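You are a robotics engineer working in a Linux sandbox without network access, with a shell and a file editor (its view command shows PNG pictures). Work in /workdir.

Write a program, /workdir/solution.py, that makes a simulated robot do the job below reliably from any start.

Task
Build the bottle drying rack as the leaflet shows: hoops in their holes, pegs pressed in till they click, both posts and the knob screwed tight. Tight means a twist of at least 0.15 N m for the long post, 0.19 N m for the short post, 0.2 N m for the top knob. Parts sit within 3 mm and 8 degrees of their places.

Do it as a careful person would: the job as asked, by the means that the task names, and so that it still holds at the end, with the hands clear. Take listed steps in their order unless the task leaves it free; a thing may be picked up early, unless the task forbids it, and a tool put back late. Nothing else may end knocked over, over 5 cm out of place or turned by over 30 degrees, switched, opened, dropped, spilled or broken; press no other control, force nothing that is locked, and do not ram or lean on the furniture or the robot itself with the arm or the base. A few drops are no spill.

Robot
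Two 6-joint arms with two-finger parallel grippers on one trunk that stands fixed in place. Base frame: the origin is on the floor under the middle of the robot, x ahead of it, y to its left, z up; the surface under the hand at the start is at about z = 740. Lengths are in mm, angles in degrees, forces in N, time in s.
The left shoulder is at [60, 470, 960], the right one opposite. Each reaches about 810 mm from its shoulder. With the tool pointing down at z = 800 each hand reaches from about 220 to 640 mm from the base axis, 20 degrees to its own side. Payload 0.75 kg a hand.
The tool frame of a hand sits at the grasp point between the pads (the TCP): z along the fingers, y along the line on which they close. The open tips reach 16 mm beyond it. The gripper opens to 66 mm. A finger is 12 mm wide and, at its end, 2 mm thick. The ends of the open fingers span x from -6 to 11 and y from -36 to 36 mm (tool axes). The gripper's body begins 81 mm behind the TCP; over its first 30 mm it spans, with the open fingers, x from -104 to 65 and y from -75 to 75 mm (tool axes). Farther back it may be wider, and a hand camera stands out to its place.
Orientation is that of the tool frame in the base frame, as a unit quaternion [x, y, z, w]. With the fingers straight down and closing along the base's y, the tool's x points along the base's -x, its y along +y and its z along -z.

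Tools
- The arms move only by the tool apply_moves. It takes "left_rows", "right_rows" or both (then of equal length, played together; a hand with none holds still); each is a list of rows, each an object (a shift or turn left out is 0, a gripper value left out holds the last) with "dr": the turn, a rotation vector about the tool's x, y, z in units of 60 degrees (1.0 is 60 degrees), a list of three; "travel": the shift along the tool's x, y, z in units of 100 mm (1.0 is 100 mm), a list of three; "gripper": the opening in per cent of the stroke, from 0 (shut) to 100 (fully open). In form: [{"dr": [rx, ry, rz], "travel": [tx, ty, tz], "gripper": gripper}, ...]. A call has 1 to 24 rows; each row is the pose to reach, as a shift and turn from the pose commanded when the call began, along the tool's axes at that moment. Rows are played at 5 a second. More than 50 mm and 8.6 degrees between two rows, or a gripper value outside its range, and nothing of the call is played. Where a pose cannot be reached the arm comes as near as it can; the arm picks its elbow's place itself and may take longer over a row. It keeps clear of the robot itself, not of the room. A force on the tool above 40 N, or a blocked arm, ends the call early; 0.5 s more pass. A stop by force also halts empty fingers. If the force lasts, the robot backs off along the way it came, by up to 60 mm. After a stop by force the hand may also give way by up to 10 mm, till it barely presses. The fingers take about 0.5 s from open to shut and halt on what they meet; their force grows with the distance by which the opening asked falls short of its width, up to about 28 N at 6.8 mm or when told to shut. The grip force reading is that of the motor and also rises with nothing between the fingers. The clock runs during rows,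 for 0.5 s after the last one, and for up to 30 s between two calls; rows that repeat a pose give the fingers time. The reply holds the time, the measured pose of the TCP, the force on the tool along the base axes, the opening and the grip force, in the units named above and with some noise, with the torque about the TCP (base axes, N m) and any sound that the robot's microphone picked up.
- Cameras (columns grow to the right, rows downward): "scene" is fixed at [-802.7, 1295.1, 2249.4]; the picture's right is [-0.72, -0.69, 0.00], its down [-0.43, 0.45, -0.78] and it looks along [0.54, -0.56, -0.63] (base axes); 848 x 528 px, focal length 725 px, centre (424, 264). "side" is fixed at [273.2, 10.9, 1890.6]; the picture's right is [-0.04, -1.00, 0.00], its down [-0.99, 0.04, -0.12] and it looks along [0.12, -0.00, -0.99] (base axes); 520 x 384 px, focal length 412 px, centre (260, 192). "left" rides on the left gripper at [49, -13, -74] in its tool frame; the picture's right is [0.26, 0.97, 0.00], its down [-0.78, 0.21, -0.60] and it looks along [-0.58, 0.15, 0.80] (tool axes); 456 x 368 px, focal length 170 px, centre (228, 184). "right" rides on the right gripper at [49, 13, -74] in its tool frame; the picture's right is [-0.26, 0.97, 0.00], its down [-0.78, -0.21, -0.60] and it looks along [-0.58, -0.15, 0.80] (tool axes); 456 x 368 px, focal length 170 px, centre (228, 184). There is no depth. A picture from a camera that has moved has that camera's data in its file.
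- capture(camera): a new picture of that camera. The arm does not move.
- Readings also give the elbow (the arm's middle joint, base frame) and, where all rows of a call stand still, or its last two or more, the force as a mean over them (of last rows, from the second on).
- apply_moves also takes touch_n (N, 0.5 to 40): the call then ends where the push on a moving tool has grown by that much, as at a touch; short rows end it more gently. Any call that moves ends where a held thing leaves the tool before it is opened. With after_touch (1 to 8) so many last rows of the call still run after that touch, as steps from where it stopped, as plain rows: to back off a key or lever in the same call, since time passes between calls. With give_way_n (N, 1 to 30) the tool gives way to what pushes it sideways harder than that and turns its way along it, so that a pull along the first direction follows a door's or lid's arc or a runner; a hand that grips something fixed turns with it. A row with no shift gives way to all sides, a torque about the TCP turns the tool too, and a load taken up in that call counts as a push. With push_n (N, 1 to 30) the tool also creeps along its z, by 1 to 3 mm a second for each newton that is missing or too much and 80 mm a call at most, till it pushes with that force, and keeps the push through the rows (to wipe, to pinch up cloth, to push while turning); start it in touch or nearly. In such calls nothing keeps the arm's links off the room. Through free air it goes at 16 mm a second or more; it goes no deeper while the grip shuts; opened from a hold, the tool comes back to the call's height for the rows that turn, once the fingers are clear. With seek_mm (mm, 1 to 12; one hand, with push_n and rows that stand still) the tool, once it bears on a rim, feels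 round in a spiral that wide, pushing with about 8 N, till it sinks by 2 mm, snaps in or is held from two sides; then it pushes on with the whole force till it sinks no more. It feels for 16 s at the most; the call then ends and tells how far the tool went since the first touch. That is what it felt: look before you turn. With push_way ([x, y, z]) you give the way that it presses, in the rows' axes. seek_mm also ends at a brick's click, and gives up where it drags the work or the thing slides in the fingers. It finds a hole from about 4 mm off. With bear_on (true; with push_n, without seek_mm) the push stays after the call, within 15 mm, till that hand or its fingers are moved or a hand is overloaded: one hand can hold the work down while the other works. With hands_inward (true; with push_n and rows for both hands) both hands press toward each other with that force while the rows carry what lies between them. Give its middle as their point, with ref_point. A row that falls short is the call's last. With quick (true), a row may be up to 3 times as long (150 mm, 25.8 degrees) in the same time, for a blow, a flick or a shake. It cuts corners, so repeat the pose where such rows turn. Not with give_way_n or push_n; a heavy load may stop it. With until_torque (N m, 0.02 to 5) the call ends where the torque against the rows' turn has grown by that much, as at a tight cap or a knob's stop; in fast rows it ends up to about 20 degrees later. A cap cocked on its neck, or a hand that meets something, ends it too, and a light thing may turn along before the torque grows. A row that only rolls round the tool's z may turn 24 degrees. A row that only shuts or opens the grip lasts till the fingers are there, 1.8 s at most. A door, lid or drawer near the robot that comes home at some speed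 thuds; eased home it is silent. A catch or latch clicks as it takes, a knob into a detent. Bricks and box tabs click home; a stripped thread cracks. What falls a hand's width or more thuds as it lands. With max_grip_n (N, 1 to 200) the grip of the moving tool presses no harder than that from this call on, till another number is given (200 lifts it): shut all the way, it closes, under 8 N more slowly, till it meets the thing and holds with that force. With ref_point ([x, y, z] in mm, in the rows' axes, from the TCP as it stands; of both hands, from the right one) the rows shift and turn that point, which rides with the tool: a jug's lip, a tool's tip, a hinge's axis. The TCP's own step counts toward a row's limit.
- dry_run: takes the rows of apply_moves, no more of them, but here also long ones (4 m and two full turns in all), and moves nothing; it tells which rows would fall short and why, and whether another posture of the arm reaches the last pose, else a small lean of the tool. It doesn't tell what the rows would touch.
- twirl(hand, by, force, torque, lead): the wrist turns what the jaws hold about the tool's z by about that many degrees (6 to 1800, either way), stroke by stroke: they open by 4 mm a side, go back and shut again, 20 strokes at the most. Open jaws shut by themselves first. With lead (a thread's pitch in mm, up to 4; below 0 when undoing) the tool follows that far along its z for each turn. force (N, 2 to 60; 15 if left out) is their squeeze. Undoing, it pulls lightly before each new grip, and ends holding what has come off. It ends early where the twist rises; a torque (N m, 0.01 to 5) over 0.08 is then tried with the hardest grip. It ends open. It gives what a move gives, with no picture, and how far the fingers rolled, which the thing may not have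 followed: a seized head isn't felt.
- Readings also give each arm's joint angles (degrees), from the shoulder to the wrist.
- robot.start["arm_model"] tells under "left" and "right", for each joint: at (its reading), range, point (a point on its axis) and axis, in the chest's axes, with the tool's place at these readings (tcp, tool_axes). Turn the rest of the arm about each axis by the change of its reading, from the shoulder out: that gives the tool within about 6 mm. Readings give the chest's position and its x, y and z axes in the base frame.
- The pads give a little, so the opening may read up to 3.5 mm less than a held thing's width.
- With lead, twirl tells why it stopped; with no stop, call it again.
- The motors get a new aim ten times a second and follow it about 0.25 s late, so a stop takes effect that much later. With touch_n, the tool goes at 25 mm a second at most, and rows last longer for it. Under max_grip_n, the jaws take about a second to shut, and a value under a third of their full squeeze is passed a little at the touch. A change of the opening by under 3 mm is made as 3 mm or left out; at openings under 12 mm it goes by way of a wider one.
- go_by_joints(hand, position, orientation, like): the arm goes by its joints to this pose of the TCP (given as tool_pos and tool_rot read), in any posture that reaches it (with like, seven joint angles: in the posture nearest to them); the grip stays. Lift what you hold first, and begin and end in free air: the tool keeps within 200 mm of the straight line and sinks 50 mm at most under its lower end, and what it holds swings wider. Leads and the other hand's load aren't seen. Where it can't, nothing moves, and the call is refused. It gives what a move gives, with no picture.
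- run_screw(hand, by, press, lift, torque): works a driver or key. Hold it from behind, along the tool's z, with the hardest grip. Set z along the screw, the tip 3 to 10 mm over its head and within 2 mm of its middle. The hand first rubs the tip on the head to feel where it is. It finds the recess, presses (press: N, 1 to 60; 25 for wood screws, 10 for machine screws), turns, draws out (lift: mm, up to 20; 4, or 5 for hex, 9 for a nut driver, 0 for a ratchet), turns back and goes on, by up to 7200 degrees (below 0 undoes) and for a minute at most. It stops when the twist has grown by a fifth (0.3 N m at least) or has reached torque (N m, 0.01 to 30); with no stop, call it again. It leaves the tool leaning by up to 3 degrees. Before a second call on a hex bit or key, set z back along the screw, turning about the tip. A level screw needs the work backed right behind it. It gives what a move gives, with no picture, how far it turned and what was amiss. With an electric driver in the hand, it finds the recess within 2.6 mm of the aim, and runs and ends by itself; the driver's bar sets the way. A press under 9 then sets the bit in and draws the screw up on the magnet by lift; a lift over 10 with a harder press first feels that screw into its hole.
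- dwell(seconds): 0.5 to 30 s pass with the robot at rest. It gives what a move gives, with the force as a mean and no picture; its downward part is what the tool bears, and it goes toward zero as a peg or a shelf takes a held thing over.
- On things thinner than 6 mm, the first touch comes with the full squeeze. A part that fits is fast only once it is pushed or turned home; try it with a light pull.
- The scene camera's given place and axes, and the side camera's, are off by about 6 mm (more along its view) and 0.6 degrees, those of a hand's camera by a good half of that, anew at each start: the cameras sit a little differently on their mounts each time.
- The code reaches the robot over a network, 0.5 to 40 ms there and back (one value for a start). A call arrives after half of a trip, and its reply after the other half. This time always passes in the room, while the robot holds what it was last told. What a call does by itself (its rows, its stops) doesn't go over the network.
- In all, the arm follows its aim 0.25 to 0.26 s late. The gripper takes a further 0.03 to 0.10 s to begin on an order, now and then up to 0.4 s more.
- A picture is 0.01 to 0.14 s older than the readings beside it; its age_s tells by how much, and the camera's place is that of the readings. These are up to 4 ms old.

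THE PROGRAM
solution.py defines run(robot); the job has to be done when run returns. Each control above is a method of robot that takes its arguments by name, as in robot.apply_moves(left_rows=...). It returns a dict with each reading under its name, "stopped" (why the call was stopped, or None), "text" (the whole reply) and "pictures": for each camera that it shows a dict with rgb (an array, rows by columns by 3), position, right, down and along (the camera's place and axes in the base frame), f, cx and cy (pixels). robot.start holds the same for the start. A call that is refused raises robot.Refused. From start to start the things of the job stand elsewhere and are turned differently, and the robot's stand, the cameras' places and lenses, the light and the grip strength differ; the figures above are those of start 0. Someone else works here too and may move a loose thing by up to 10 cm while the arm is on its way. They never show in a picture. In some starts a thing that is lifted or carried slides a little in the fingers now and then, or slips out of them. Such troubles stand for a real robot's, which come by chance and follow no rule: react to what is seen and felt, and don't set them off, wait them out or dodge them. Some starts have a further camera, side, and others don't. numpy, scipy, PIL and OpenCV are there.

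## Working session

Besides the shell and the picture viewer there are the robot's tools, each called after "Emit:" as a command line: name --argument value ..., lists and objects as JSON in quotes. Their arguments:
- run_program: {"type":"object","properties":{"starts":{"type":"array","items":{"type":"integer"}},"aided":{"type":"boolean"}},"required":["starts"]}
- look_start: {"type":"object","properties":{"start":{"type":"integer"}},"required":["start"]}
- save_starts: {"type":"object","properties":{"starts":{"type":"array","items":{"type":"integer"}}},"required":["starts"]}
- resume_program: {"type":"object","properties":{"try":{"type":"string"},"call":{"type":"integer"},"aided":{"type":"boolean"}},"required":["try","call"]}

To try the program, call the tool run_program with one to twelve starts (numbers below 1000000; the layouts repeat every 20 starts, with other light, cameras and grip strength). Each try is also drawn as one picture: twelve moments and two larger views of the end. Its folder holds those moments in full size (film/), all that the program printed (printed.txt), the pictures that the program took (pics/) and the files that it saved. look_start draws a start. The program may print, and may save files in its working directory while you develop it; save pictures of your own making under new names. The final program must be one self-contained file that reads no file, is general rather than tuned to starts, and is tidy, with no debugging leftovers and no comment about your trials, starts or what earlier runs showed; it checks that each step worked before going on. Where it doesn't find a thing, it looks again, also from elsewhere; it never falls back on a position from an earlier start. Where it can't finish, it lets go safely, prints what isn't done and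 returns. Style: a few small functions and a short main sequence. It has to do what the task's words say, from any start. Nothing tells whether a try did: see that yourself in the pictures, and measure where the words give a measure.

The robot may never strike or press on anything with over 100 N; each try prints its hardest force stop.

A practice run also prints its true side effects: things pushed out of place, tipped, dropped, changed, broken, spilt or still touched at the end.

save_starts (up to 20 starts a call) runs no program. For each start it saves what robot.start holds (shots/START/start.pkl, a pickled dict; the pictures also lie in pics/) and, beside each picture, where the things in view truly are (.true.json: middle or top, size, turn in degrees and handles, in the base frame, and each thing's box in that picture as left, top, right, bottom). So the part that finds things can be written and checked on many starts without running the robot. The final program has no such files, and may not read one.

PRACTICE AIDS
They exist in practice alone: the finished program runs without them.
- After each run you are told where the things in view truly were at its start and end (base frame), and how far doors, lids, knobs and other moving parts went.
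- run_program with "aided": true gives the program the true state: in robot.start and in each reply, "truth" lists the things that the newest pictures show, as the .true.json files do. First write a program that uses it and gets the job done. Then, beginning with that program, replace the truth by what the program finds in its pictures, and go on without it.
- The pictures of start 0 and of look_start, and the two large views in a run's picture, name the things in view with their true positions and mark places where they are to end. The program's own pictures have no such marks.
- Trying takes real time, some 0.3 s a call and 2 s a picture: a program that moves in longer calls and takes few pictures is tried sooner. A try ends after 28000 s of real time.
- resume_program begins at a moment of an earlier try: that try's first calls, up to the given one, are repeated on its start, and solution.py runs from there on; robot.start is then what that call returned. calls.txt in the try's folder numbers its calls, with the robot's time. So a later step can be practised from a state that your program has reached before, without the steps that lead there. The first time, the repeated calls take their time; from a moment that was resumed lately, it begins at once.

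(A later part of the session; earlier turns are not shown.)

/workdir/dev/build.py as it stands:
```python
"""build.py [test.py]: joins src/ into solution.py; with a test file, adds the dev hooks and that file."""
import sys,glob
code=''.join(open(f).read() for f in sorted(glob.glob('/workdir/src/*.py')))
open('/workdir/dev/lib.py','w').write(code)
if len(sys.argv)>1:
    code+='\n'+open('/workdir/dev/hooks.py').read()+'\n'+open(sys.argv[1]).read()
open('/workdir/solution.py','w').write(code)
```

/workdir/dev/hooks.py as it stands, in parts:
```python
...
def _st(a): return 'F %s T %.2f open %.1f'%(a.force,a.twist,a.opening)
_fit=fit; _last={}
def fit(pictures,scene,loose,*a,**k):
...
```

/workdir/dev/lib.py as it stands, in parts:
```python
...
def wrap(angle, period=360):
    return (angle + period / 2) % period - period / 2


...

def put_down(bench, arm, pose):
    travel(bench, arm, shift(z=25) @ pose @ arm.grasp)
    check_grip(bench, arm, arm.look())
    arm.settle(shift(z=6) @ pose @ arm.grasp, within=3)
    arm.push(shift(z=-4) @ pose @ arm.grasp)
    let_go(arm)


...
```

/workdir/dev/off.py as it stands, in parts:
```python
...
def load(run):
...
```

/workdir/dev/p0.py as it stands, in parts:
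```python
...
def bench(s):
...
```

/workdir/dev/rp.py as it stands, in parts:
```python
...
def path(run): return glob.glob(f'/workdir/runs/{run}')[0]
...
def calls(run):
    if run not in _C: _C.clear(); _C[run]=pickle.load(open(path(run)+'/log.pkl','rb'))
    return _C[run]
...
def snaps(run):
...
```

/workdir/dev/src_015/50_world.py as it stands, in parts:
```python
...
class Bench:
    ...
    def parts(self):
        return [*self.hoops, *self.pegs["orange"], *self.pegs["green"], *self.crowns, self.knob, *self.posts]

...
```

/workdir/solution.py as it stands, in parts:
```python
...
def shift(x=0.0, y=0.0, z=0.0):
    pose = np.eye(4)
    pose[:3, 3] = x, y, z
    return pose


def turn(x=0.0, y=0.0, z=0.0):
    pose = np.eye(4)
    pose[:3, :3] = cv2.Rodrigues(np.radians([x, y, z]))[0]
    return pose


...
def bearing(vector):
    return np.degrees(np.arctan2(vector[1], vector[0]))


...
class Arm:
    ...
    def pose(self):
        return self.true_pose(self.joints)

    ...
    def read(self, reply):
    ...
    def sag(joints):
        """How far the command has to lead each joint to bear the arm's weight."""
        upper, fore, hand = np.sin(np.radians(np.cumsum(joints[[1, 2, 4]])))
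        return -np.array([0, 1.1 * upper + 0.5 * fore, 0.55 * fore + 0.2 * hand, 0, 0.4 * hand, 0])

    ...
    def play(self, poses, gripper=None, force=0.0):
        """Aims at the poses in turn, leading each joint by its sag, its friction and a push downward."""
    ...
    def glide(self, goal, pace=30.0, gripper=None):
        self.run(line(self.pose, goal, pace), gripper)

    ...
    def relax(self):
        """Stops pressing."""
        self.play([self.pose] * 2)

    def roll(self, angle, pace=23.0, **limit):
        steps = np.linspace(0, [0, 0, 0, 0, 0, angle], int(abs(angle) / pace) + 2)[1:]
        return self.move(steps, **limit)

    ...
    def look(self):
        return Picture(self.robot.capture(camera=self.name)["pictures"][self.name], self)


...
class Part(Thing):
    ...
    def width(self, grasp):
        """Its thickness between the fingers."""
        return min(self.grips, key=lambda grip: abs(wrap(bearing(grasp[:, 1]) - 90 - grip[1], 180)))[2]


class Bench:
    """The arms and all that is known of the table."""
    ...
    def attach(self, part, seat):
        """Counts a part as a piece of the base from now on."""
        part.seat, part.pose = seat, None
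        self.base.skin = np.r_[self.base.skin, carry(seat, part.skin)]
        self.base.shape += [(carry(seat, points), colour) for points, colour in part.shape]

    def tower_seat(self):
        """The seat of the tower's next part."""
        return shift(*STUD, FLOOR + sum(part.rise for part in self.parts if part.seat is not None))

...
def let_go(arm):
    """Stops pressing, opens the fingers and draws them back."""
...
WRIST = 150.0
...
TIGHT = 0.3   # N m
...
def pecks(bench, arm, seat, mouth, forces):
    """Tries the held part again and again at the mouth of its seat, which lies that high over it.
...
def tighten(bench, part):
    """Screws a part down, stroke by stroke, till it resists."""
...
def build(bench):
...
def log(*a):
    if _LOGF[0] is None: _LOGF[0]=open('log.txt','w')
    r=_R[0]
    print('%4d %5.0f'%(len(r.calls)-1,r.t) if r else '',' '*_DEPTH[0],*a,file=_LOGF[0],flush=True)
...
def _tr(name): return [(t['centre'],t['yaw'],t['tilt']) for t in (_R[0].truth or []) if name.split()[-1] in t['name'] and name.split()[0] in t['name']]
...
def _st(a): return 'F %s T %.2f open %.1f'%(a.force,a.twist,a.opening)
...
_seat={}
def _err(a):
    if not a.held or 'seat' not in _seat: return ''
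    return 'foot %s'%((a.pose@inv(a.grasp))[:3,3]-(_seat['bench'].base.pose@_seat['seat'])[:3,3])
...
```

```bash
cd /workdir && cat > dev/q1.py <<'E'
from rp import *
run=sys.argv[1]; a,b=int(sys.argv[2]),int(sys.argv[3]); names=sys.argv[4].split(',')
C=calls(run)
for i in range(a,min(b,len(C))):
    t=C[i][2].get('truth')
    if t and C[i][0]=='capture':
        print(i,[(x['name'],x['centre'],x['yaw'],x['tilt']) for x in t if any(n in x['name'] for n in names)])
E
cd dev && python3 -c "
from rp import *
C=calls('016_start100')
for t in C[0][2]['truth']: print(t)
" | cut -c1-330; grep -n "" ../runs/016_start100/log.txt | sed -n '/attach (.top knob/,$p' | cut -c1-200 | head -40;  grep -B12 "attach (.top knob" ../runs/016_start100/log.txt | cut -c1-200
```

```text
{'name': 'rack base', 'centre': [428.0, 7.0, 755.0], 'size': [360.0, 180.0, 31.0], 'yaw': -84.0, 'tilt': 0, 'foot_top_z': [740.0, 771.0]}
{'name': 'lid hoop', 'centre': [379.0, 458.0, 783.0], 'size': [12.0, 60.0, 75.0], 'yaw': -109.0, 'tilt': 0, 'foot_top_z': [745.0, 820.0]}
{'name': 'lid hoop', 'centre': [356.0, 392.0, 783.0], 'size': [12.0, 60.0, 75.0], 'yaw': -109.0, 'tilt': 0, 'foot_top_z': [745.0, 820.0]}
{'name': 'lid hoop', 'centre': [334.0, 326.0, 783.0], 'size': [12.0, 60.0, 75.0], 'yaw': -109.0, 'tilt': 0, 'foot_top_z': [745.0, 820.0]}
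{'name': 'yellow crown', 'centre': [385.0, -275.0, 761.0], 'size': [83.0, 83.0, 32.0], 'yaw': -90.0, 'tilt': 0, 'foot_top_z': [745.0, 777.0]}
{'name': 'blue crown', 'centre': [417.0, -370.0, 761.0], 'size': [63.0, 63.0, 32.0], 'yaw': 78.0, 'tilt': 0, 'foot_top_z': [745.0, 777.0]}
{'name': 'long green peg', 'centre': [535.0, 405.0, 817.0], 'size': [18.0, 18.0, 142.0], 'yaw': -109.0, 'tilt': 0, 'foot_top_z': [746.0, 888.0]}
{'name': 'long green peg', 'centre': [512.0, 339.0, 817.0], 'size': [18.0, 18.0, 142.0], 'yaw': -109.0, 'tilt': 0, 'foot_top_z': [746.0, 888.0]}
{'name': 'long green peg', 'centre': [490.0, 272.0, 817.0], 'size': [18.0, 18.0, 142.0], 'yaw': -109.0, 'tilt': 0, 'foot_top_z': [746.0, 888.0]}
{'name': 'short orange peg', 'centre': [469.0, 428.0, 789.0], 'size': [18.0, 18.0, 87.0], 'yaw': -109.0, 'tilt': 0, 'foot_top_z': [746.0, 833.0]}
{'name': 'short orange peg', 'centre': [446.0, 361.0, 789.0], 'size': [18.0, 18.0, 87.0], 'yaw': -109.0, 'tilt': 0, 'foot_top_z': [746.0, 833.0]}
{'name': 'short orange peg', 'centre': [423.0, 295.0, 789.0], 'size': [18.0, 18.0, 87.0], 'yaw': -109.0, 'tilt': 0, 'foot_top_z': [746.0, 833.0]}
{'name': 'long post', 'centre': [525.0, -245.0, 804.0], 'size': [26.0, 26.0, 119.0], 'yaw': -90.0, 'tilt': 0, 'foot_top_z': [745.0, 864.0]}
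{'name': 'short post', 'centre': [363.0, -500.0, 753.0], 'size': [26.0, 26.0, 79.0], 'yaw': 149.0, 'tilt': 90, 'foot_top_z': [740.0, 766.0]}
{'name': 'top knob', 'centre': [465.0, -241.0, 761.0], 'size': [32.0, 32.0, 32.0], 'yaw': 119.0, 'tilt': 0, 'foot_top_z': [745.0, 777.0]}
{'name': 'peg insert', 'centre': [423.0, 369.0, 749.0], 'size': [220.0, 255.0, 18.0], 'yaw': -109.0, 'tilt': 0, 'foot_top_z': [740.0, 758.0]}
684:1127  1690    attach ('top knob', array([105.,  40., 196., 180.,   0.]), 'top knob 0.96/48 d[-0.1  0.1  0.3  1. ]', '', '')
685:1130  1694  tighten top knob
686:1133  1701   glance rack base 0.60/662 d[-0.1  0.6  0.1  0.2]
687:1137  1710   roll -> 280 False q6 129 F [0.3 2.5 4.4] T 0.06 open 30.1 
688:1138  1712   roll -> 20 False q6 149 F [0.2 2.7 2.4] T 0.05 open 30.1 
689:1144  1720   glance rack base 0.58/674 d[ 0.7 -0.5  0.1  0.2]
690:1148  1728   roll -> 280 False q6 130 F [-0.8  0.7  1.9] T 0.08 open 30.8 
691:1149  1730   roll -> 20 False q6 149 F [-0.5 -0.1  4.1] T 0.07 open 30.8 
692:1155  1738   glance rack base 0.60/676 d[-0.9 -0.7  0.2  0.3]
693:1159  1746   roll -> 280 False q6 129 F [-1.9 -0.4  2.6] T 0.07 open 30.4 
694:1160  1748   roll -> 20 False q6 149 F [-1.1 -0.4  2.5] T 0.06 open 30.4 
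695:1166  1756   glance rack base 0.67/659 d[ 0.5 -0.   0.2  0.2]
696:1170  1765   roll -> 280 False q6 129 F [-1.3 -0.3  2.3] T 0.03 open 30.4 
697:1171  1766   roll -> 20 False q6 150 F [-0.8  0.7  1.2] T 0.07 open 30.4 
698:1177  1774   glance rack base 0.64/675 d[-0.  -0.2  0.   0.4]
699:1181  1783   roll -> 280 False q6 130 F [0.  0.7 1.6] T 0.04 open 30.8 
700:1182  1785   roll -> 20 False q6 151 F [-0.1 -0.8  2.7] T 0.02 open 30.8 
701:1188  1793   glance rack base 0.65/673 d[ 0.1 -0.1  0.1  0.1]
702:1193  1802   roll -> 280 False q6 130 F [ 1.   2.6 -0.1] T 0.06 open 30.8 
703:1194  1804   roll -> 20 False q6 150 F [ 0.6  1.1 -0.1] T 0.06 open 30.8 
704:1200  1812   glance rack base 0.64/664 d[ 0.3 -0.1  0.1  0.2]
705:1204  1821   roll -> 280 False q6 129 F [-1.6 -1.5  1.4] T 0.03 open 30.4 
706:1205  1822   roll -> 20 False q6 149 F [-0.3 -0.5  2.2] T 0.07 open 30.4 
707:1209  1828  TROUBLE in tighten the top knob does not get tight
708:1209  1828  recover 1
709:1238  1877   locate_parts -> [] base [ 392.9  -44.2  742.2 -120.9    2.1] 
710:1238  1877  recover -> ok 
711:1238  1877  tighten top knob
712:1240  1884   glance rack base 0.60/657 d[0.9 1.5 0.2 0.1]
713:1244  1892   roll -> 280 False q6 129 F [-0.1  0.4  1.5] T 0.06 open 30.8 
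714:1245  1894   roll -> 20 False q6 150 F [-0.4  0.6  2.9] T 0.05 open 30.8 
715:1251  1902   glance rack base 0.62/675 d[-0.3 -0.1  0.1  0.1]
716:1255  1911   roll -> 280 False q6 129 F [1.  0.6 3. ] T 0.03 open 30.8 
717:1256  1913   roll -> 20 False q6 149 F [-0.2  0.2  3.1] T 0.03 open 30.8 
718:1262  1921   glance rack base 0.65/656 d[-0.3 -0.   0.2  0.1]
719:1266  1929   roll -> 280 False q6 129 F [ 0.6 -0.7  2.9] T 0.08 open 30.4 
720:1267  1931   roll -> 20 False q6 149 F [ 1.  -0.5  4. ] T 0.11 open 30.4 
721:1273  1939   glance rack base 0.60/651 d[0.4 0.6 0.1 0.2]
722:1277  1948   roll -> 280 False q6 130 F [ 0.5 -0.7  2.3] T 0.04 open 30.8 
723:1278  1949   roll -> 20 False q6 150 F [-0.1  0.1  5.1] T 0.10 open 30.8 
1111  1667   push foot [ 2.8 -1.3 15.7]
1112  1669   push -> foot [ 4.1 -0.6 14.6]F [ 0.2  1.2 23.8] T -0.07 open 30.4 
1113  1670   press -> 4 foot [ 4.  -0.8 14.7]F [-1.4 -0.6 16.2] T 0.04 open 30.4 
1116  1673   glance rack base 0.63/528 d[-0.2  0.1  0.   0.2]
1116  1673   check_grip -> ('top knob 0.94/47 d[-0.7 -0.3  1.   1.1]', 'truth', ([361.0, -152.0, 978.0], 162.0, 5)) 
1118  1675   glance rack base 0.63/581 d[ 0.3 -0.3 -0.   0.1]
1118  1675   check_grip -> ('top knob 0.96/48 d[-0.1  0.1  0.3  1. ]', 'truth', ([361.0, -149.0, 968.0], 162.0, 3)) 
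1123  1682   push foot [-0.7  3.  15.2]
1124  1684   push -> foot [-3.3  1.7  6. ]F [ 1.  -1.  15.9] T 0.04 open 30.4 
1125  1685   press -> 4 foot [-2.5  0.4  4.7]F [-0.6 -1.7 21.9] T -0.09 open 30.4 
1127  1690   roll -> 300 False q6 148 foot [-1.5  3.3  1.3]F [-1.1 -1.8 16.3] T 0.13 open 29.7 
1127  1690   fasten foot [-1.5  3.3  1.3]F [-1.1 -1.8 16.3] T 0.13 open 29.7
1127  1690    attach ('top knob', array([105.,  40., 196., 180.,   0.]), 'top knob 0.96/48 d[-0.1  0.1  0.3  1. ]', '', '')
```

View /workdir/runs/016_start100/film.png

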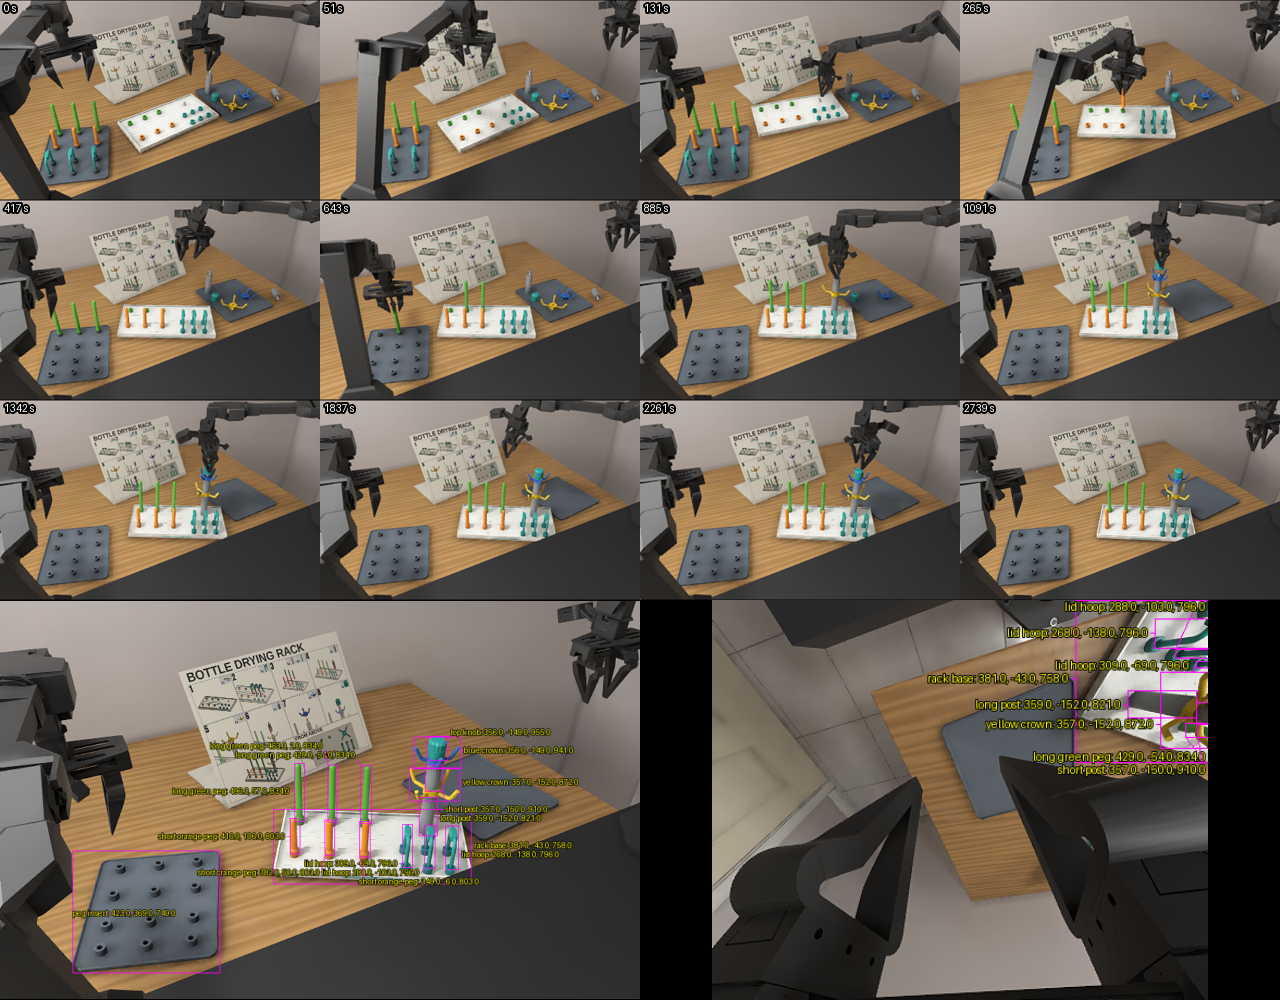

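```bash
cd /workdir && grep '!!' runs/016_start100/log.txt | cut -c1-150 | sort -k4 | uniq -f2 -c | head; cat > dev/rs.py <<'E'
"""rs.py RUN CALL test.py : builds solution.py that restores the state of RUN at CALL and runs resumed(bench) of test.py"""
import sys,pickle,base64,glob,subprocess
run,call,test=sys.argv[1],int(sys.argv[2]),sys.argv[3]
d='/workdir/runs/'+run
C=pickle.load(open(d+'/log.pkl','rb')); S=pickle.load(open(d+'/snaps.pkl','rb'))
k=max(i for i in S if i<=call); print('snapshot',k)
start={a:b for a,b in C[0][2].items() if a not in('pictures','truth','text')}
last={a:b for a,b in next(c[2] for c in C[call::-1] if 'left_tool_pos' in c[2]).items() if a not in('pictures','truth','text')}
blob=base64.b64encode(pickle.dumps((start,last,S[k]))).decode()
open('/tmp/_t.py','w').write(f'''
import base64
_start,_lastr,_s=pickle.loads(base64.b64decode("{blob}"))
def _run(robot):
    robot.start=_start
    B=Bench(robot); B.area=_s['area']
    for t,p in zip([B.base,B.leaflet,B.mat,B.insert,*B.parts],_s['poses']): t.pose=p
    for p,seat in zip(B.parts,_s['seats']):
        if seat is not None: B.attach(p,seat)
    for a in B.arms:
        a.offsets,a.mount,a.cast,h,a.grasp=_s['arms'][a.name]; a.held=None if h is None else B.parts[h]; a.width=a.held and a.held.width(a.grasp)
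        a.read(_lastr); a.command=a.joints+a.sag(a.joints)
    resumed(B)
'''+open(test).read())
subprocess.run(['python3','/workdir/dev/build.py','/tmp/_t.py'])
E
cat > dev/t_k1.py <<'E'
def tr(arm,tag):
    arm.look(); log(tag,_err(arm),_st(arm),'knob',_tr('top knob'),'blue',_tr('blue crown'),'base',_tr('rack base'))
def resumed(bench):
    arm=bench.right; seat=bench.tower_seat(); _seat.update(bench=bench,seat=seat)
    hand=arm.pose
    arm.glide(shift(z=15)@arm.pose,pace=6)
    arm.roll(-WRIST-arm.joints[5])
    seat=inv(bench.base.pose)@shift(*(bench.base.pose@seat)[:3,3])@turn(z=bearing((arm.pose@inv(arm.grasp))[:,0]))
    _seat.update(bench=bench,seat=seat)
    tr(arm,'air')
    for h in pecks(bench,arm,seat,10,(4,)):
        tr(arm,'pecked %.1f'%h)
        for i in range(3):
            arm.roll(100,until_torque=TIGHT); tr(arm,'rolled')
        arm.relax(); tr(arm,'relaxed')
        arm.play([shift(z=4)@arm.pose]*3); tr(arm,'pulled')
        arm.relax()
        break
    arm.held=None; let_go(arm); tr(arm,'let go')
    bench.attach(bench.knob,seat)
    try: tighten(bench,bench.knob)
    except Trouble as e: log(e)
    tr(arm,'end')
E
python3 dev/rs.py 016_start108 635 dev/t_k1.py; sed -n '630,640p' runs/016_start108/calls.txt
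```

```text
      6  157   273    !! ['heard: snap'] None
      1  459   770    !! [] stopped in row 11 (right hand): the torque grew by the amount asked; the commanded pose is now the measured one
      1  564   948    !! [] stopped in row 4 (right hand): the torque grew by the amount asked; the commanded pose is now the measured one
      2  460   773    !! [] stopped in row 6 (right hand): the torque grew by the amount asked; the commanded pose is now the measured one
snapshot 635
630 1039.9 s apply_moves
631 1045.6 s apply_moves
632 1048.3 s apply_moves
633 1048.4 s capture
634 1050.1 s apply_moves
635 1050.1 s capture
636 1051.6 s apply_moves
637 1052.9 s apply_moves
638 1054.2 s apply_moves
639 1055.4 s apply_moves
640 1057.1 s apply_moves
```

Emit:
resume_program --try "016_start108" --call 635 --aided true

```text
start 108: the program ran to its end; ended at 1050 s after 0 calls; force stops 0; side effects: dr knob is still touched; picture: runs/017_start108/film.png
truly, at the start (base frame, mm): rack base middle [508.0, -130.0, 755.0], turned -89.0 degrees; lid hoop middle [401.0, 290.0, 783.0], turned -95.0 degrees; lid hoop middle [395.0, 220.0, 783.0], turned -95.0 degrees; lid hoop middle [388.0, 150.0, 783.0], turned -95.0 degrees; yellow crown middle [435.0, -425.0, 761.0], turned -90.0 degrees; blue crown middle [455.0, -535.0, 761.0], turned -90.0 degrees; long green peg middle [566.0, 275.0, 817.0], turned -95.0 degrees; long green peg middle [559.0, 205.0, 817.0], turned -95.0 degrees; long green peg middle [553.0, 135.0, 817.0], turned -95.0 degrees; short orange peg middle [496.0, 281.0, 789.0], turned -95.0 degrees; short orange peg middle [489.0, 211.0, 789.0], turned -95.0 degrees; short orange peg middle [483.0, 142.0, 789.0], turned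 -95.0 degrees; long post middle [575.0, -395.0, 804.0], turned -90.0 degrees; short post middle [711.0, -376.0, 753.0], turned 24.0 degrees; top knob middle [366.0, -256.0, 756.0], turned -148.0 degrees; peg insert middle [465.0, 214.0, 749.0], turned -95.0 degrees
truly, at the end (base frame, mm): rack base middle [390.0, -87.0, 755.0], turned -87.0 degrees; lid hoop middle [352.0, -229.0, 795.0], turned -87.0 degrees; lid hoop middle [350.0, -189.0, 795.0], turned -87.0 degrees; lid hoop middle [347.0, -149.0, 795.0], turned -87.0 degrees; yellow crown middle [437.0, -189.0, 868.0], turned -88.0 degrees; blue crown middle [437.0, -189.0, 937.0], turned -87.0 degrees; long green peg middle [432.0, 61.0, 829.0], turned -141.0 degrees; long green peg middle [436.0, -4.0, 829.0], turned -128.0 degrees; long green peg middle [440.0, -69.0, 829.0], turned -136.0 degrees; short orange peg middle [337.0, 55.0, 801.0], turned -127.0 degrees; short orange peg middle [341.0, -9.0, 802.0], turned -129.0 degrees; short orange peg middle [345.0, -74.0, 801.0], turned -104.0 degrees; long post middle [436.0, -189.0, 817.0], turned -64.0 degrees; short post middle [436.0, -189.0, 906.0], turned 69.0 degrees; top knob middle [437.0, -189.0, 967.0], turned -169.0 degrees; tree insert middle [492.0, -467.0, 744.0], turned -90.0 degrees
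CRASH
```

```bash
cd /workdir && cat runs/017_start108/log.txt | cut -c1-200
```

```text
   0     0  Traceback (most recent call last):
  File "solution.py", line 1717, in run
    try: _run(robot); log('END')
         ~~~~^^^^^^^
  File "solution.py", line 1729, in _run
    if seat is not None: B.attach(p,seat)
                         ~~~~~~~~^^^^^^^^
  File "solution.py", line 1658, in g
    if before: m=before(*a,**k); m is None or log(name,m)
                 ~~~~~~^^^^^^^^
  File "solution.py", line 1704, in <lambda>
    _spy('attach',lambda b,p,s:(p.name,xyw(s),_last['fit'],_tr(p.name) if 'crown' in p.name else '',_tr('rack base') if 'crown' in p.name else ''),None,Bench)
                                              ~~~~~^^^^^^^
KeyError: 'fit'
```

```bash
cd /workdir && sed -i "s/_fit=fit; _last={}/_fit=fit; _last={'fit':''}/" dev/hooks.py && python3 dev/rs.py 016_start108 635 dev/t_k1.py
```

```text
snapshot 635
```

Emit:
resume_program --try "016_start108" --call 635 --aided true

```text
start 108: the program ran to its end; ended at 1174 s after 84 calls; force stops 0; side effects: none; picture: runs/018_start108/film.png
truly, at the start (base frame, mm): rack base middle [508.0, -130.0, 755.0], turned -89.0 degrees; lid hoop middle [401.0, 290.0, 783.0], turned -95.0 degrees; lid hoop middle [395.0, 220.0, 783.0], turned -95.0 degrees; lid hoop middle [388.0, 150.0, 783.0], turned -95.0 degrees; yellow crown middle [435.0, -425.0, 761.0], turned -90.0 degrees; blue crown middle [455.0, -535.0, 761.0], turned -90.0 degrees; long green peg middle [566.0, 275.0, 817.0], turned -95.0 degrees; long green peg middle [559.0, 205.0, 817.0], turned -95.0 degrees; long green peg middle [553.0, 135.0, 817.0], turned -95.0 degrees; short orange peg middle [496.0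, 281.0, 789.0], turned -95.0 degrees; short orange peg middle [489.0, 211.0, 789.0], turned -95.0 degrees; short orange peg middle [483.0, 142.0, 789.0], turned -95.0 degrees; long post middle [575.0, -395.0, 804.0], turned -90.0 degrees; short post middle [711.0, -376.0, 753.0], turned 24.0 degrees; top knob middle [366.0, -256.0, 756.0], turned -148.0 degrees; peg insert middle [465.0, 214.0, 749.0], turned -95.0 degrees
truly, at the end (base frame, mm): rack base middle [388.0, -88.0, 755.0], turned -88.0 degrees; lid hoop middle [348.0, -230.0, 795.0], turned -88.0 degrees; lid hoop middle [346.0, -190.0, 795.0], turned -88.0 degrees; lid hoop middle [344.0, -150.0, 795.0], turned -88.0 degrees; yellow crown middle [433.0, -190.0, 868.0], turned -89.0 degrees; blue crown middle [432.0, -191.0, 937.0], turned -89.0 degrees; long green peg middle [432.0, 59.0, 829.0], turned -142.0 degrees; long green peg middle [435.0, -6.0, 829.0], turned -129.0 degrees; long green peg middle [438.0, -71.0, 829.0], turned -137.0 degrees; short orange peg middle [337.0, 55.0, 801.0], turned -128.0 degrees; short orange peg middle [340.0, -10.0, 802.0], turned -130.0 degrees; short orange peg middle [343.0, -75.0, 801.0], turned -104.0 degrees; long post middle [433.0, -191.0, 817.0], turned -65.0 degrees; short post middle [433.0, -191.0, 906.0], turned 67.0 degrees; top knob middle [433.0, -191.0, 951.0], turned 83.0 degrees; tree insert middle [492.0, -467.0, 744.0], turned -90.0 degrees
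```

```bash
cd /workdir && grep -v attach runs/018_start108/log.txt | cut -c1-260
```

```text
   3  1054  air foot [ 2.7 -1.3 29.5] F [ 0.3  0.1 -0.4] T -0.05 open 30.7 knob [([440.0, -190.0, 978.0], 12.0, 2)] blue [([437.0, -189.0, 937.0], -87.0, 0)] base [([390.0, -87.0, 755.0], -87.0, 0)]
   3  1054  pecks top knob
   5  1056  glance rack base 0.86/549 d[-0.5  0.5 -0.   0.1]
   5  1056  check_grip -> ('top knob 0.85/53 d[ 0.8 -0.1  0.1  0.2]', 'truth', ([436.0, -191.0, 973.0], 12.0, 2)) 
   7  1058  glance rack base 0.85/564 d[-0.5 -0.6 -0.1  0.1]
   7  1058  check_grip -> ('top knob 0.94/52 d[0.  0.  0.1 0.5]', 'truth', ([435.0, -190.0, 965.0], 12.0, 2)) 
   8  1059  push foot [ 1.   0.2 12.5]
   9  1060  push -> foot [ 1.6  0.6 12.1]F [-0.4  0.2 11.1] T 0.04 open 30.7 
  10  1062  press -> 4 foot [ 1.4  0.6 12.2]F [-2.2 -2.5  4. ] T 0.05 open 30.7 
  11  1062  pecked 12.2 foot [ 1.4  0.6 12.2] F [-2.2 -2.5  4. ] T 0.05 open 30.7 knob [([437.0, -189.0, 960.0], 12.0, 0)] blue [([436.0, -189.0, 937.0], -87.0, 0)] base [([390.0, -87.0, 755.0], -87.0, 0)]
  12  1063  roll -> 100 False q6 -50 foot [-0.4 -1.2 11.7]F [0.3 0.  3.4] T 0.04 open 30.7 
  13  1063  rolled foot [-0.4 -1.2 11.7] F [0.3 0.  3.4] T 0.04 open 30.7 knob [([436.0, -189.0, 960.0], -87.0, 0)] blue [([436.0, -189.0, 937.0], -87.0, 0)] base [([390.0, -87.0, 755.0], -87.0, 0)]
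  14  1065  roll -> 100 False q6 50 foot [-1.8  0.7 11.1]F [ 0.1 -1.5  2.8] T 0.04 open 30.7 
  15  1065  rolled foot [-1.8  0.7 11.1] F [ 0.1 -1.5  2.8] T 0.04 open 30.7 knob [([436.0, -189.0, 959.0], 173.0, 0)] blue [([436.0, -189.0, 937.0], -87.0, 0)] base [([390.0, -87.0, 755.0], -87.0, 0)]
  16  1066  roll -> 100 False q6 150 foot [ 0.6  1.5 10.2]F [-0.3 -1.1  5.4] T 0.06 open 30.7 
  17  1066  rolled foot [ 0.6  1.5 10.2] F [-0.3 -1.1  5.4] T 0.06 open 30.7 knob [([437.0, -189.0, 959.0], 73.0, 0)] blue [([436.0, -189.0, 937.0], -87.0, 0)] base [([390.0, -87.0, 755.0], -87.0, 0)]
  19  1067  relaxed foot [ 0.5  1.4 10.2] F [ 0.8 -0.1  6.6] T 0.07 open 30.7 knob [([436.0, -189.0, 959.0], 72.0, 0)] blue [([436.0, -189.0, 937.0], -87.0, 0)] base [([390.0, -87.0, 755.0], -87.0, 0)]
  21  1068  pulled foot [-0.6  0.8 10.7] F [ 0.3 -0.6 -6.9] T 0.00 open 30.7 knob [([435.0, -190.0, 959.0], 72.0, 0)] blue [([435.0, -190.0, 937.0], -87.0, 0)] base [([390.0, -87.0, 756.0], -87.0, 0)]
  26  1074  let go  F [ 0.3 -0.6 -2.8] T -0.07 open 47.7 knob [([436.0, -190.0, 959.0], 72.0, 0)] blue [([436.0, -189.0, 937.0], -87.0, 0)] base [([390.0, -87.0, 755.0], -87.0, 0)]
  26  1074  tighten top knob
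  29  1081   glance rack base 0.80/738 d[ 0.4  0.  -0.2  0.4]
  34  1091   roll -> 280 False q6 128 F [ 2.4  0.  -0.5] T 0.07 open 29.8 
  35  1093   roll -> 20 False q6 148 F [1.5 0.6 0.1] T 0.06 open 29.8 
  41  1100   glance rack base 0.81/744 d[-1.2 -0.6 -0.1  0.5]
  45  1109   roll -> 280 False q6 128 F [ 0.5 -0.8  0.8] T 0.07 open 30.9 
  46  1111   roll -> 20 False q6 148 F [ 0.8 -0.3  3.1] T 0.08 open 30.9 
  52  1119   glance rack base 0.80/727 d[-0.1 -0.1  0.   0.2]
  56  1128   roll -> 280 False q6 127 F [-0.6 -1.2  1.9] T 0.04 open 30.2 
  57  1130   roll -> 20 False q6 148 F [-0.5 -0.9  4.8] T 0.05 open 30.2 
  63  1138   glance rack base 0.81/738 d[-0.2  0.3  0.1  0.2]
  67  1147   roll -> 280 False q6 128 F [ 1.1 -0.7  0.5] T 0.08 open 30.4 
  68  1149   roll -> 20 False q6 148 F [-1.2 -0.9  2.3] T 0.07 open 30.4 
  74  1157   glance rack base 0.82/732 d[-0.1  0.1  0.2  0.1]
  78  1165    !! [] stopped in row 13 (right hand): the torque grew by the amount asked; the commanded pose is now the measured one
  78  1165   roll -> 280 True q6 82 F [2.1 1.8 4.2] T -0.22 open 30.2 
  79  1168    !! [] stopped in row 6 (right hand): the torque grew by the amount asked; the commanded pose is now the measured one
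  79  1168   roll -> 20 True q6 99 F [1.3 0.4 1. ] T -0.17 open 30.2 
  83  1174  tighten -> ([([433.0, -191.0, 951.0], 83.0, 0)], [([433.0, -190.0, 868.0], -89.0, 0)], [([432.0, -191.0, 937.0], -89.0, 0)], [([388.0, -88.0, 755.0], -88.0, 0)]) 
  84  1174  end  F [-0.2 -0.3 -2.3] T -0.04 open 47.2 knob [([433.0, -191.0, 951.0], 83.0, 0)] blue [([432.0, -191.0, 937.0], -89.0, 0)] base [([388.0, -88.0, 755.0], -88.0, 0)]
  84  1174  END
```

```bash
cd /workdir && cd dev && cat > q2.py <<'E'
from rp import *
import re
for s in sys.argv[2:]:
    run=f'{sys.argv[1]}_start{s}'; C=calls(run); last={}; out=[]
    L={int(l.split()[0]):l.split()[2:5] for l in open(path(run)+'/log.txt') if l.split() and l.split()[0].isdigit() and l.split()[2] in('pecks','tighten','roll','attach','put_down')}
    for i,c in enumerate(C):
        t=c[2].get('truth')
        if not t or c[0]!='capture': continue
        d={x['name']:x for x in t}
        if 'rack base' not in d: continue
        for n in('yellow crown','blue crown'):
            if n in d and d[n]['centre'][2]>860 and norm(np.subtract(d[n]['centre'][:2],d['rack base']['centre'][:2]))<125:
                y=wrap(d[n]['yaw']-d['rack base']['yaw'],90)
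                if abs(y-last.get(n,99))>=2:
                    k=max(j for j in L if j<=i); out.append(f'{i}:{n[0]}{y:.0f}({" ".join(L[k])})'); last[n]=y
    print(s,' '.join(out))
E
python3 q2.py 016 100 101 108 109 114 116
```

```text
100 473:y0(pecks yellow crown) 527:y27(tighten short post) 571:y0(tighten -> ([([408.0,) 580:b0(pecks blue crown) 784:y2(pecks top knob) 861:b-3(pecks top knob) 961:b-1(pecks top knob) 1055:y4(pecks top knob) 1104:b1(pecks top knob) 1133:b25(tighten top knob) 1144:b-44(roll -> 20) 1155:b31(roll -> 20) 1166:b6(roll -> 20) 1177:b-18(roll -> 20) 1188:b16(roll -> 20) 1200:b-20(roll -> 20) 1213:b-37(roll -> 20) 1251:b-30(roll -> 20) 1262:b-20(roll -> 20) 1273:b-33(roll -> 20) 1284:b28(roll -> 20) 1295:b-14(roll -> 20) 1306:b-10(roll -> 20) 1357:b-35(roll -> 20) 1368:b8(roll -> 20) 1379:b41(roll -> 20) 1401:b-18(roll -> 20) 1412:b32(roll -> 20) 1425:b23(roll -> 20) 1463:b-30(roll -> 20) 1474:b34(roll -> 20) 1485:b-38(roll -> 20) 1496:b-35(roll -> 20) 1507:b37(roll -> 20) 1518:b4(roll -> 20) 1531:b-24(roll -> 20) 1569:b44(roll -> 20) 1580:b-29(roll -> 20) 1591:b-3(roll -> 20) 1602:b-14(roll -> 20) 1613:b32(roll -> 20) 1624:b10(roll -> 20) 1637:b-42(roll -> 20) 1675:b16(roll -> 20) 1686:b-3(roll -> 20) 1697:b-28(roll -> 20) 1708:b27(roll -> 20) 1719:b37(roll -> 20) 1730:b20(roll -> 20)
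101 391:y-5(pecks yellow crown) 393:y-1(pecks yellow crown) 443:y27(tighten short post) 490:y-1(tighten -> ([([419.0,) 499:b0(pecks blue crown) 626:b-2(pecks top knob) 642:b0(pecks top knob) 666:b3(pecks top knob) 748:b9(pecks top knob) 1068:b11(pecks top knob) 1102:b13(pecks top knob)
108 490:y0(pecks yellow crown) 560:y27(tighten short post) 605:y-1(tighten -> ([([436.0,) 612:b0(pecks blue crown) 733:b9(pecks top knob) 844:b6(pecks top knob) 954:b4(pecks top knob) 974:b1(pecks top knob) 1015:b6(pecks top knob) 1088:b4(pecks top knob) 1105:b6(pecks top knob) 1168:b9(pecks top knob) 1215:y1(put_down [ 495.)
109 390:y0(pecks yellow crown) 442:y27(tighten short post) 489:y-1(tighten -> ([([411.0,) 497:b0(pecks blue crown) 534:b-2(pecks top knob) 666:y1(pecks top knob) 666:b-4(pecks top knob) 713:b-6(pecks top knob) 992:b-8(pecks top knob) 1053:b-6(pecks top knob) 1061:b-3(pecks top knob) 1069:b-5(pecks top knob) 1078:y3(pecks top knob)
114 478:y-1(pecks yellow crown) 543:y27(tighten short post) 588:y-1(tighten -> ([([434.0,) 595:b0(pecks blue crown)
116 413:y1(pecks yellow crown) 448:y28(tighten short post) 494:y-1(tighten -> ([([437.0,) 501:b1(pecks blue crown) 530:b-1(pecks top knob) 538:b-3(pecks top knob) 638:b-1(pecks top knob) 647:b-3(pecks top knob) 663:b-5(pecks top knob) 679:b-8(pecks top knob) 757:b-10(pecks top knob) 768:b-12(pecks top knob)
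```

```bash
cd /workdir/dev && python3 q1.py 016_start108 540 625 "yellow,short post,rack" | cut -c1-250; python3 - <<'E'
from rp import *
C=calls('016_start108')
for i in (548,560,571,605): print([t for t in C[i][2]['truth'] if 'yellow' in t['name']])
E
```

```text
541 [('rack base', [390.0, -87.0, 755.0], -87.0, 0), ('yellow crown', [437.0, -189.0, 868.0], -87.0, 0), ('short post', [543.0, -410.0, 784.0], 52.0, 0)]
546 [('rack base', [390.0, -87.0, 755.0], -87.0, 0), ('yellow crown', [437.0, -189.0, 868.0], -87.0, 0), ('short post', [435.0, -187.0, 934.0], 85.0, 1)]
548 [('rack base', [390.0, -87.0, 755.0], -87.0, 0), ('yellow crown', [437.0, -189.0, 868.0], -87.0, 0), ('short post', [438.0, -188.0, 923.0], 85.0, 1)]
560 [('rack base', [390.0, -87.0, 755.0], -87.0, 0), ('yellow crown', [436.0, -189.0, 868.0], -60.0, 0), ('short post', [436.0, -189.0, 911.0], -63.0, 0)]
571 [('rack base', [390.0, -87.0, 755.0], -87.0, 0), ('yellow crown', [436.0, -189.0, 868.0], -60.0, 0), ('short post', [436.0, -189.0, 909.0], -2.0, 0)]
582 [('rack base', [390.0, -87.0, 755.0], -87.0, 0), ('yellow crown', [437.0, -189.0, 868.0], -60.0, 0), ('short post', [436.0, -189.0, 907.0], 58.0, 0)]
593 [('rack base', [390.0, -87.0, 755.0], -87.0, 0), ('yellow crown', [437.0, -189.0, 868.0], -60.0, 0), ('short post', [436.0, -189.0, 906.0], 118.0, 0)]
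605 [('rack base', [390.0, -87.0, 755.0], -87.0, 0), ('yellow crown', [437.0, -189.0, 868.0], -88.0, 0), ('short post', [436.0, -189.0, 906.0], 69.0, 0)]
607 [('rack base', [390.0, -87.0, 755.0], -87.0, 0), ('yellow crown', [437.0, -189.0, 868.0], -88.0, 0), ('short post', [436.0, -189.0, 906.0], 69.0, 0)]
612 [('rack base', [390.0, -87.0, 755.0], -87.0, 0), ('yellow crown', [437.0, -189.0, 868.0], -88.0, 0), ('short post', [436.0, -189.0, 906.0], 69.0, 0)]
614 [('rack base', [390.0, -87.0, 755.0], -87.0, 0), ('yellow crown', [437.0, -189.0, 868.0], -88.0, 0), ('short post', [436.0, -189.0, 906.0], 69.0, 0)]
622 [('rack base', [390.0, -87.0, 755.0], -87.0, 0), ('yellow crown', [437.0, -189.0, 868.0], -88.0, 0), ('short post', [436.0, -189.0, 906.0], 69.0, 0)]
[{'name': 'yellow crown', 'centre': [437.0, -189.0, 868.0], 'size': [83.0, 83.0, 32.0], 'yaw': -87.0, 'tilt': 0, 'foot_top_z': [852.0, 884.0]}]
[{'name': 'yellow crown', 'centre': [436.0, -189.0, 868.0], 'size': [83.0, 83.0, 32.0], 'yaw': -60.0, 'tilt': 0, 'foot_top_z': [852.0, 884.0]}]
[{'name': 'yellow crown', 'centre': [436.0, -189.0, 868.0], 'size': [83.0, 83.0, 32.0], 'yaw': -60.0, 'tilt': 0, 'foot_top_z': [852.0, 884.0]}]
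[{'name': 'yellow crown', 'centre': [437.0, -189.0, 868.0], 'size': [83.0, 83.0, 32.0], 'yaw': -88.0, 'tilt': 0, 'foot_top_z': [852.0, 884.0]}]
```

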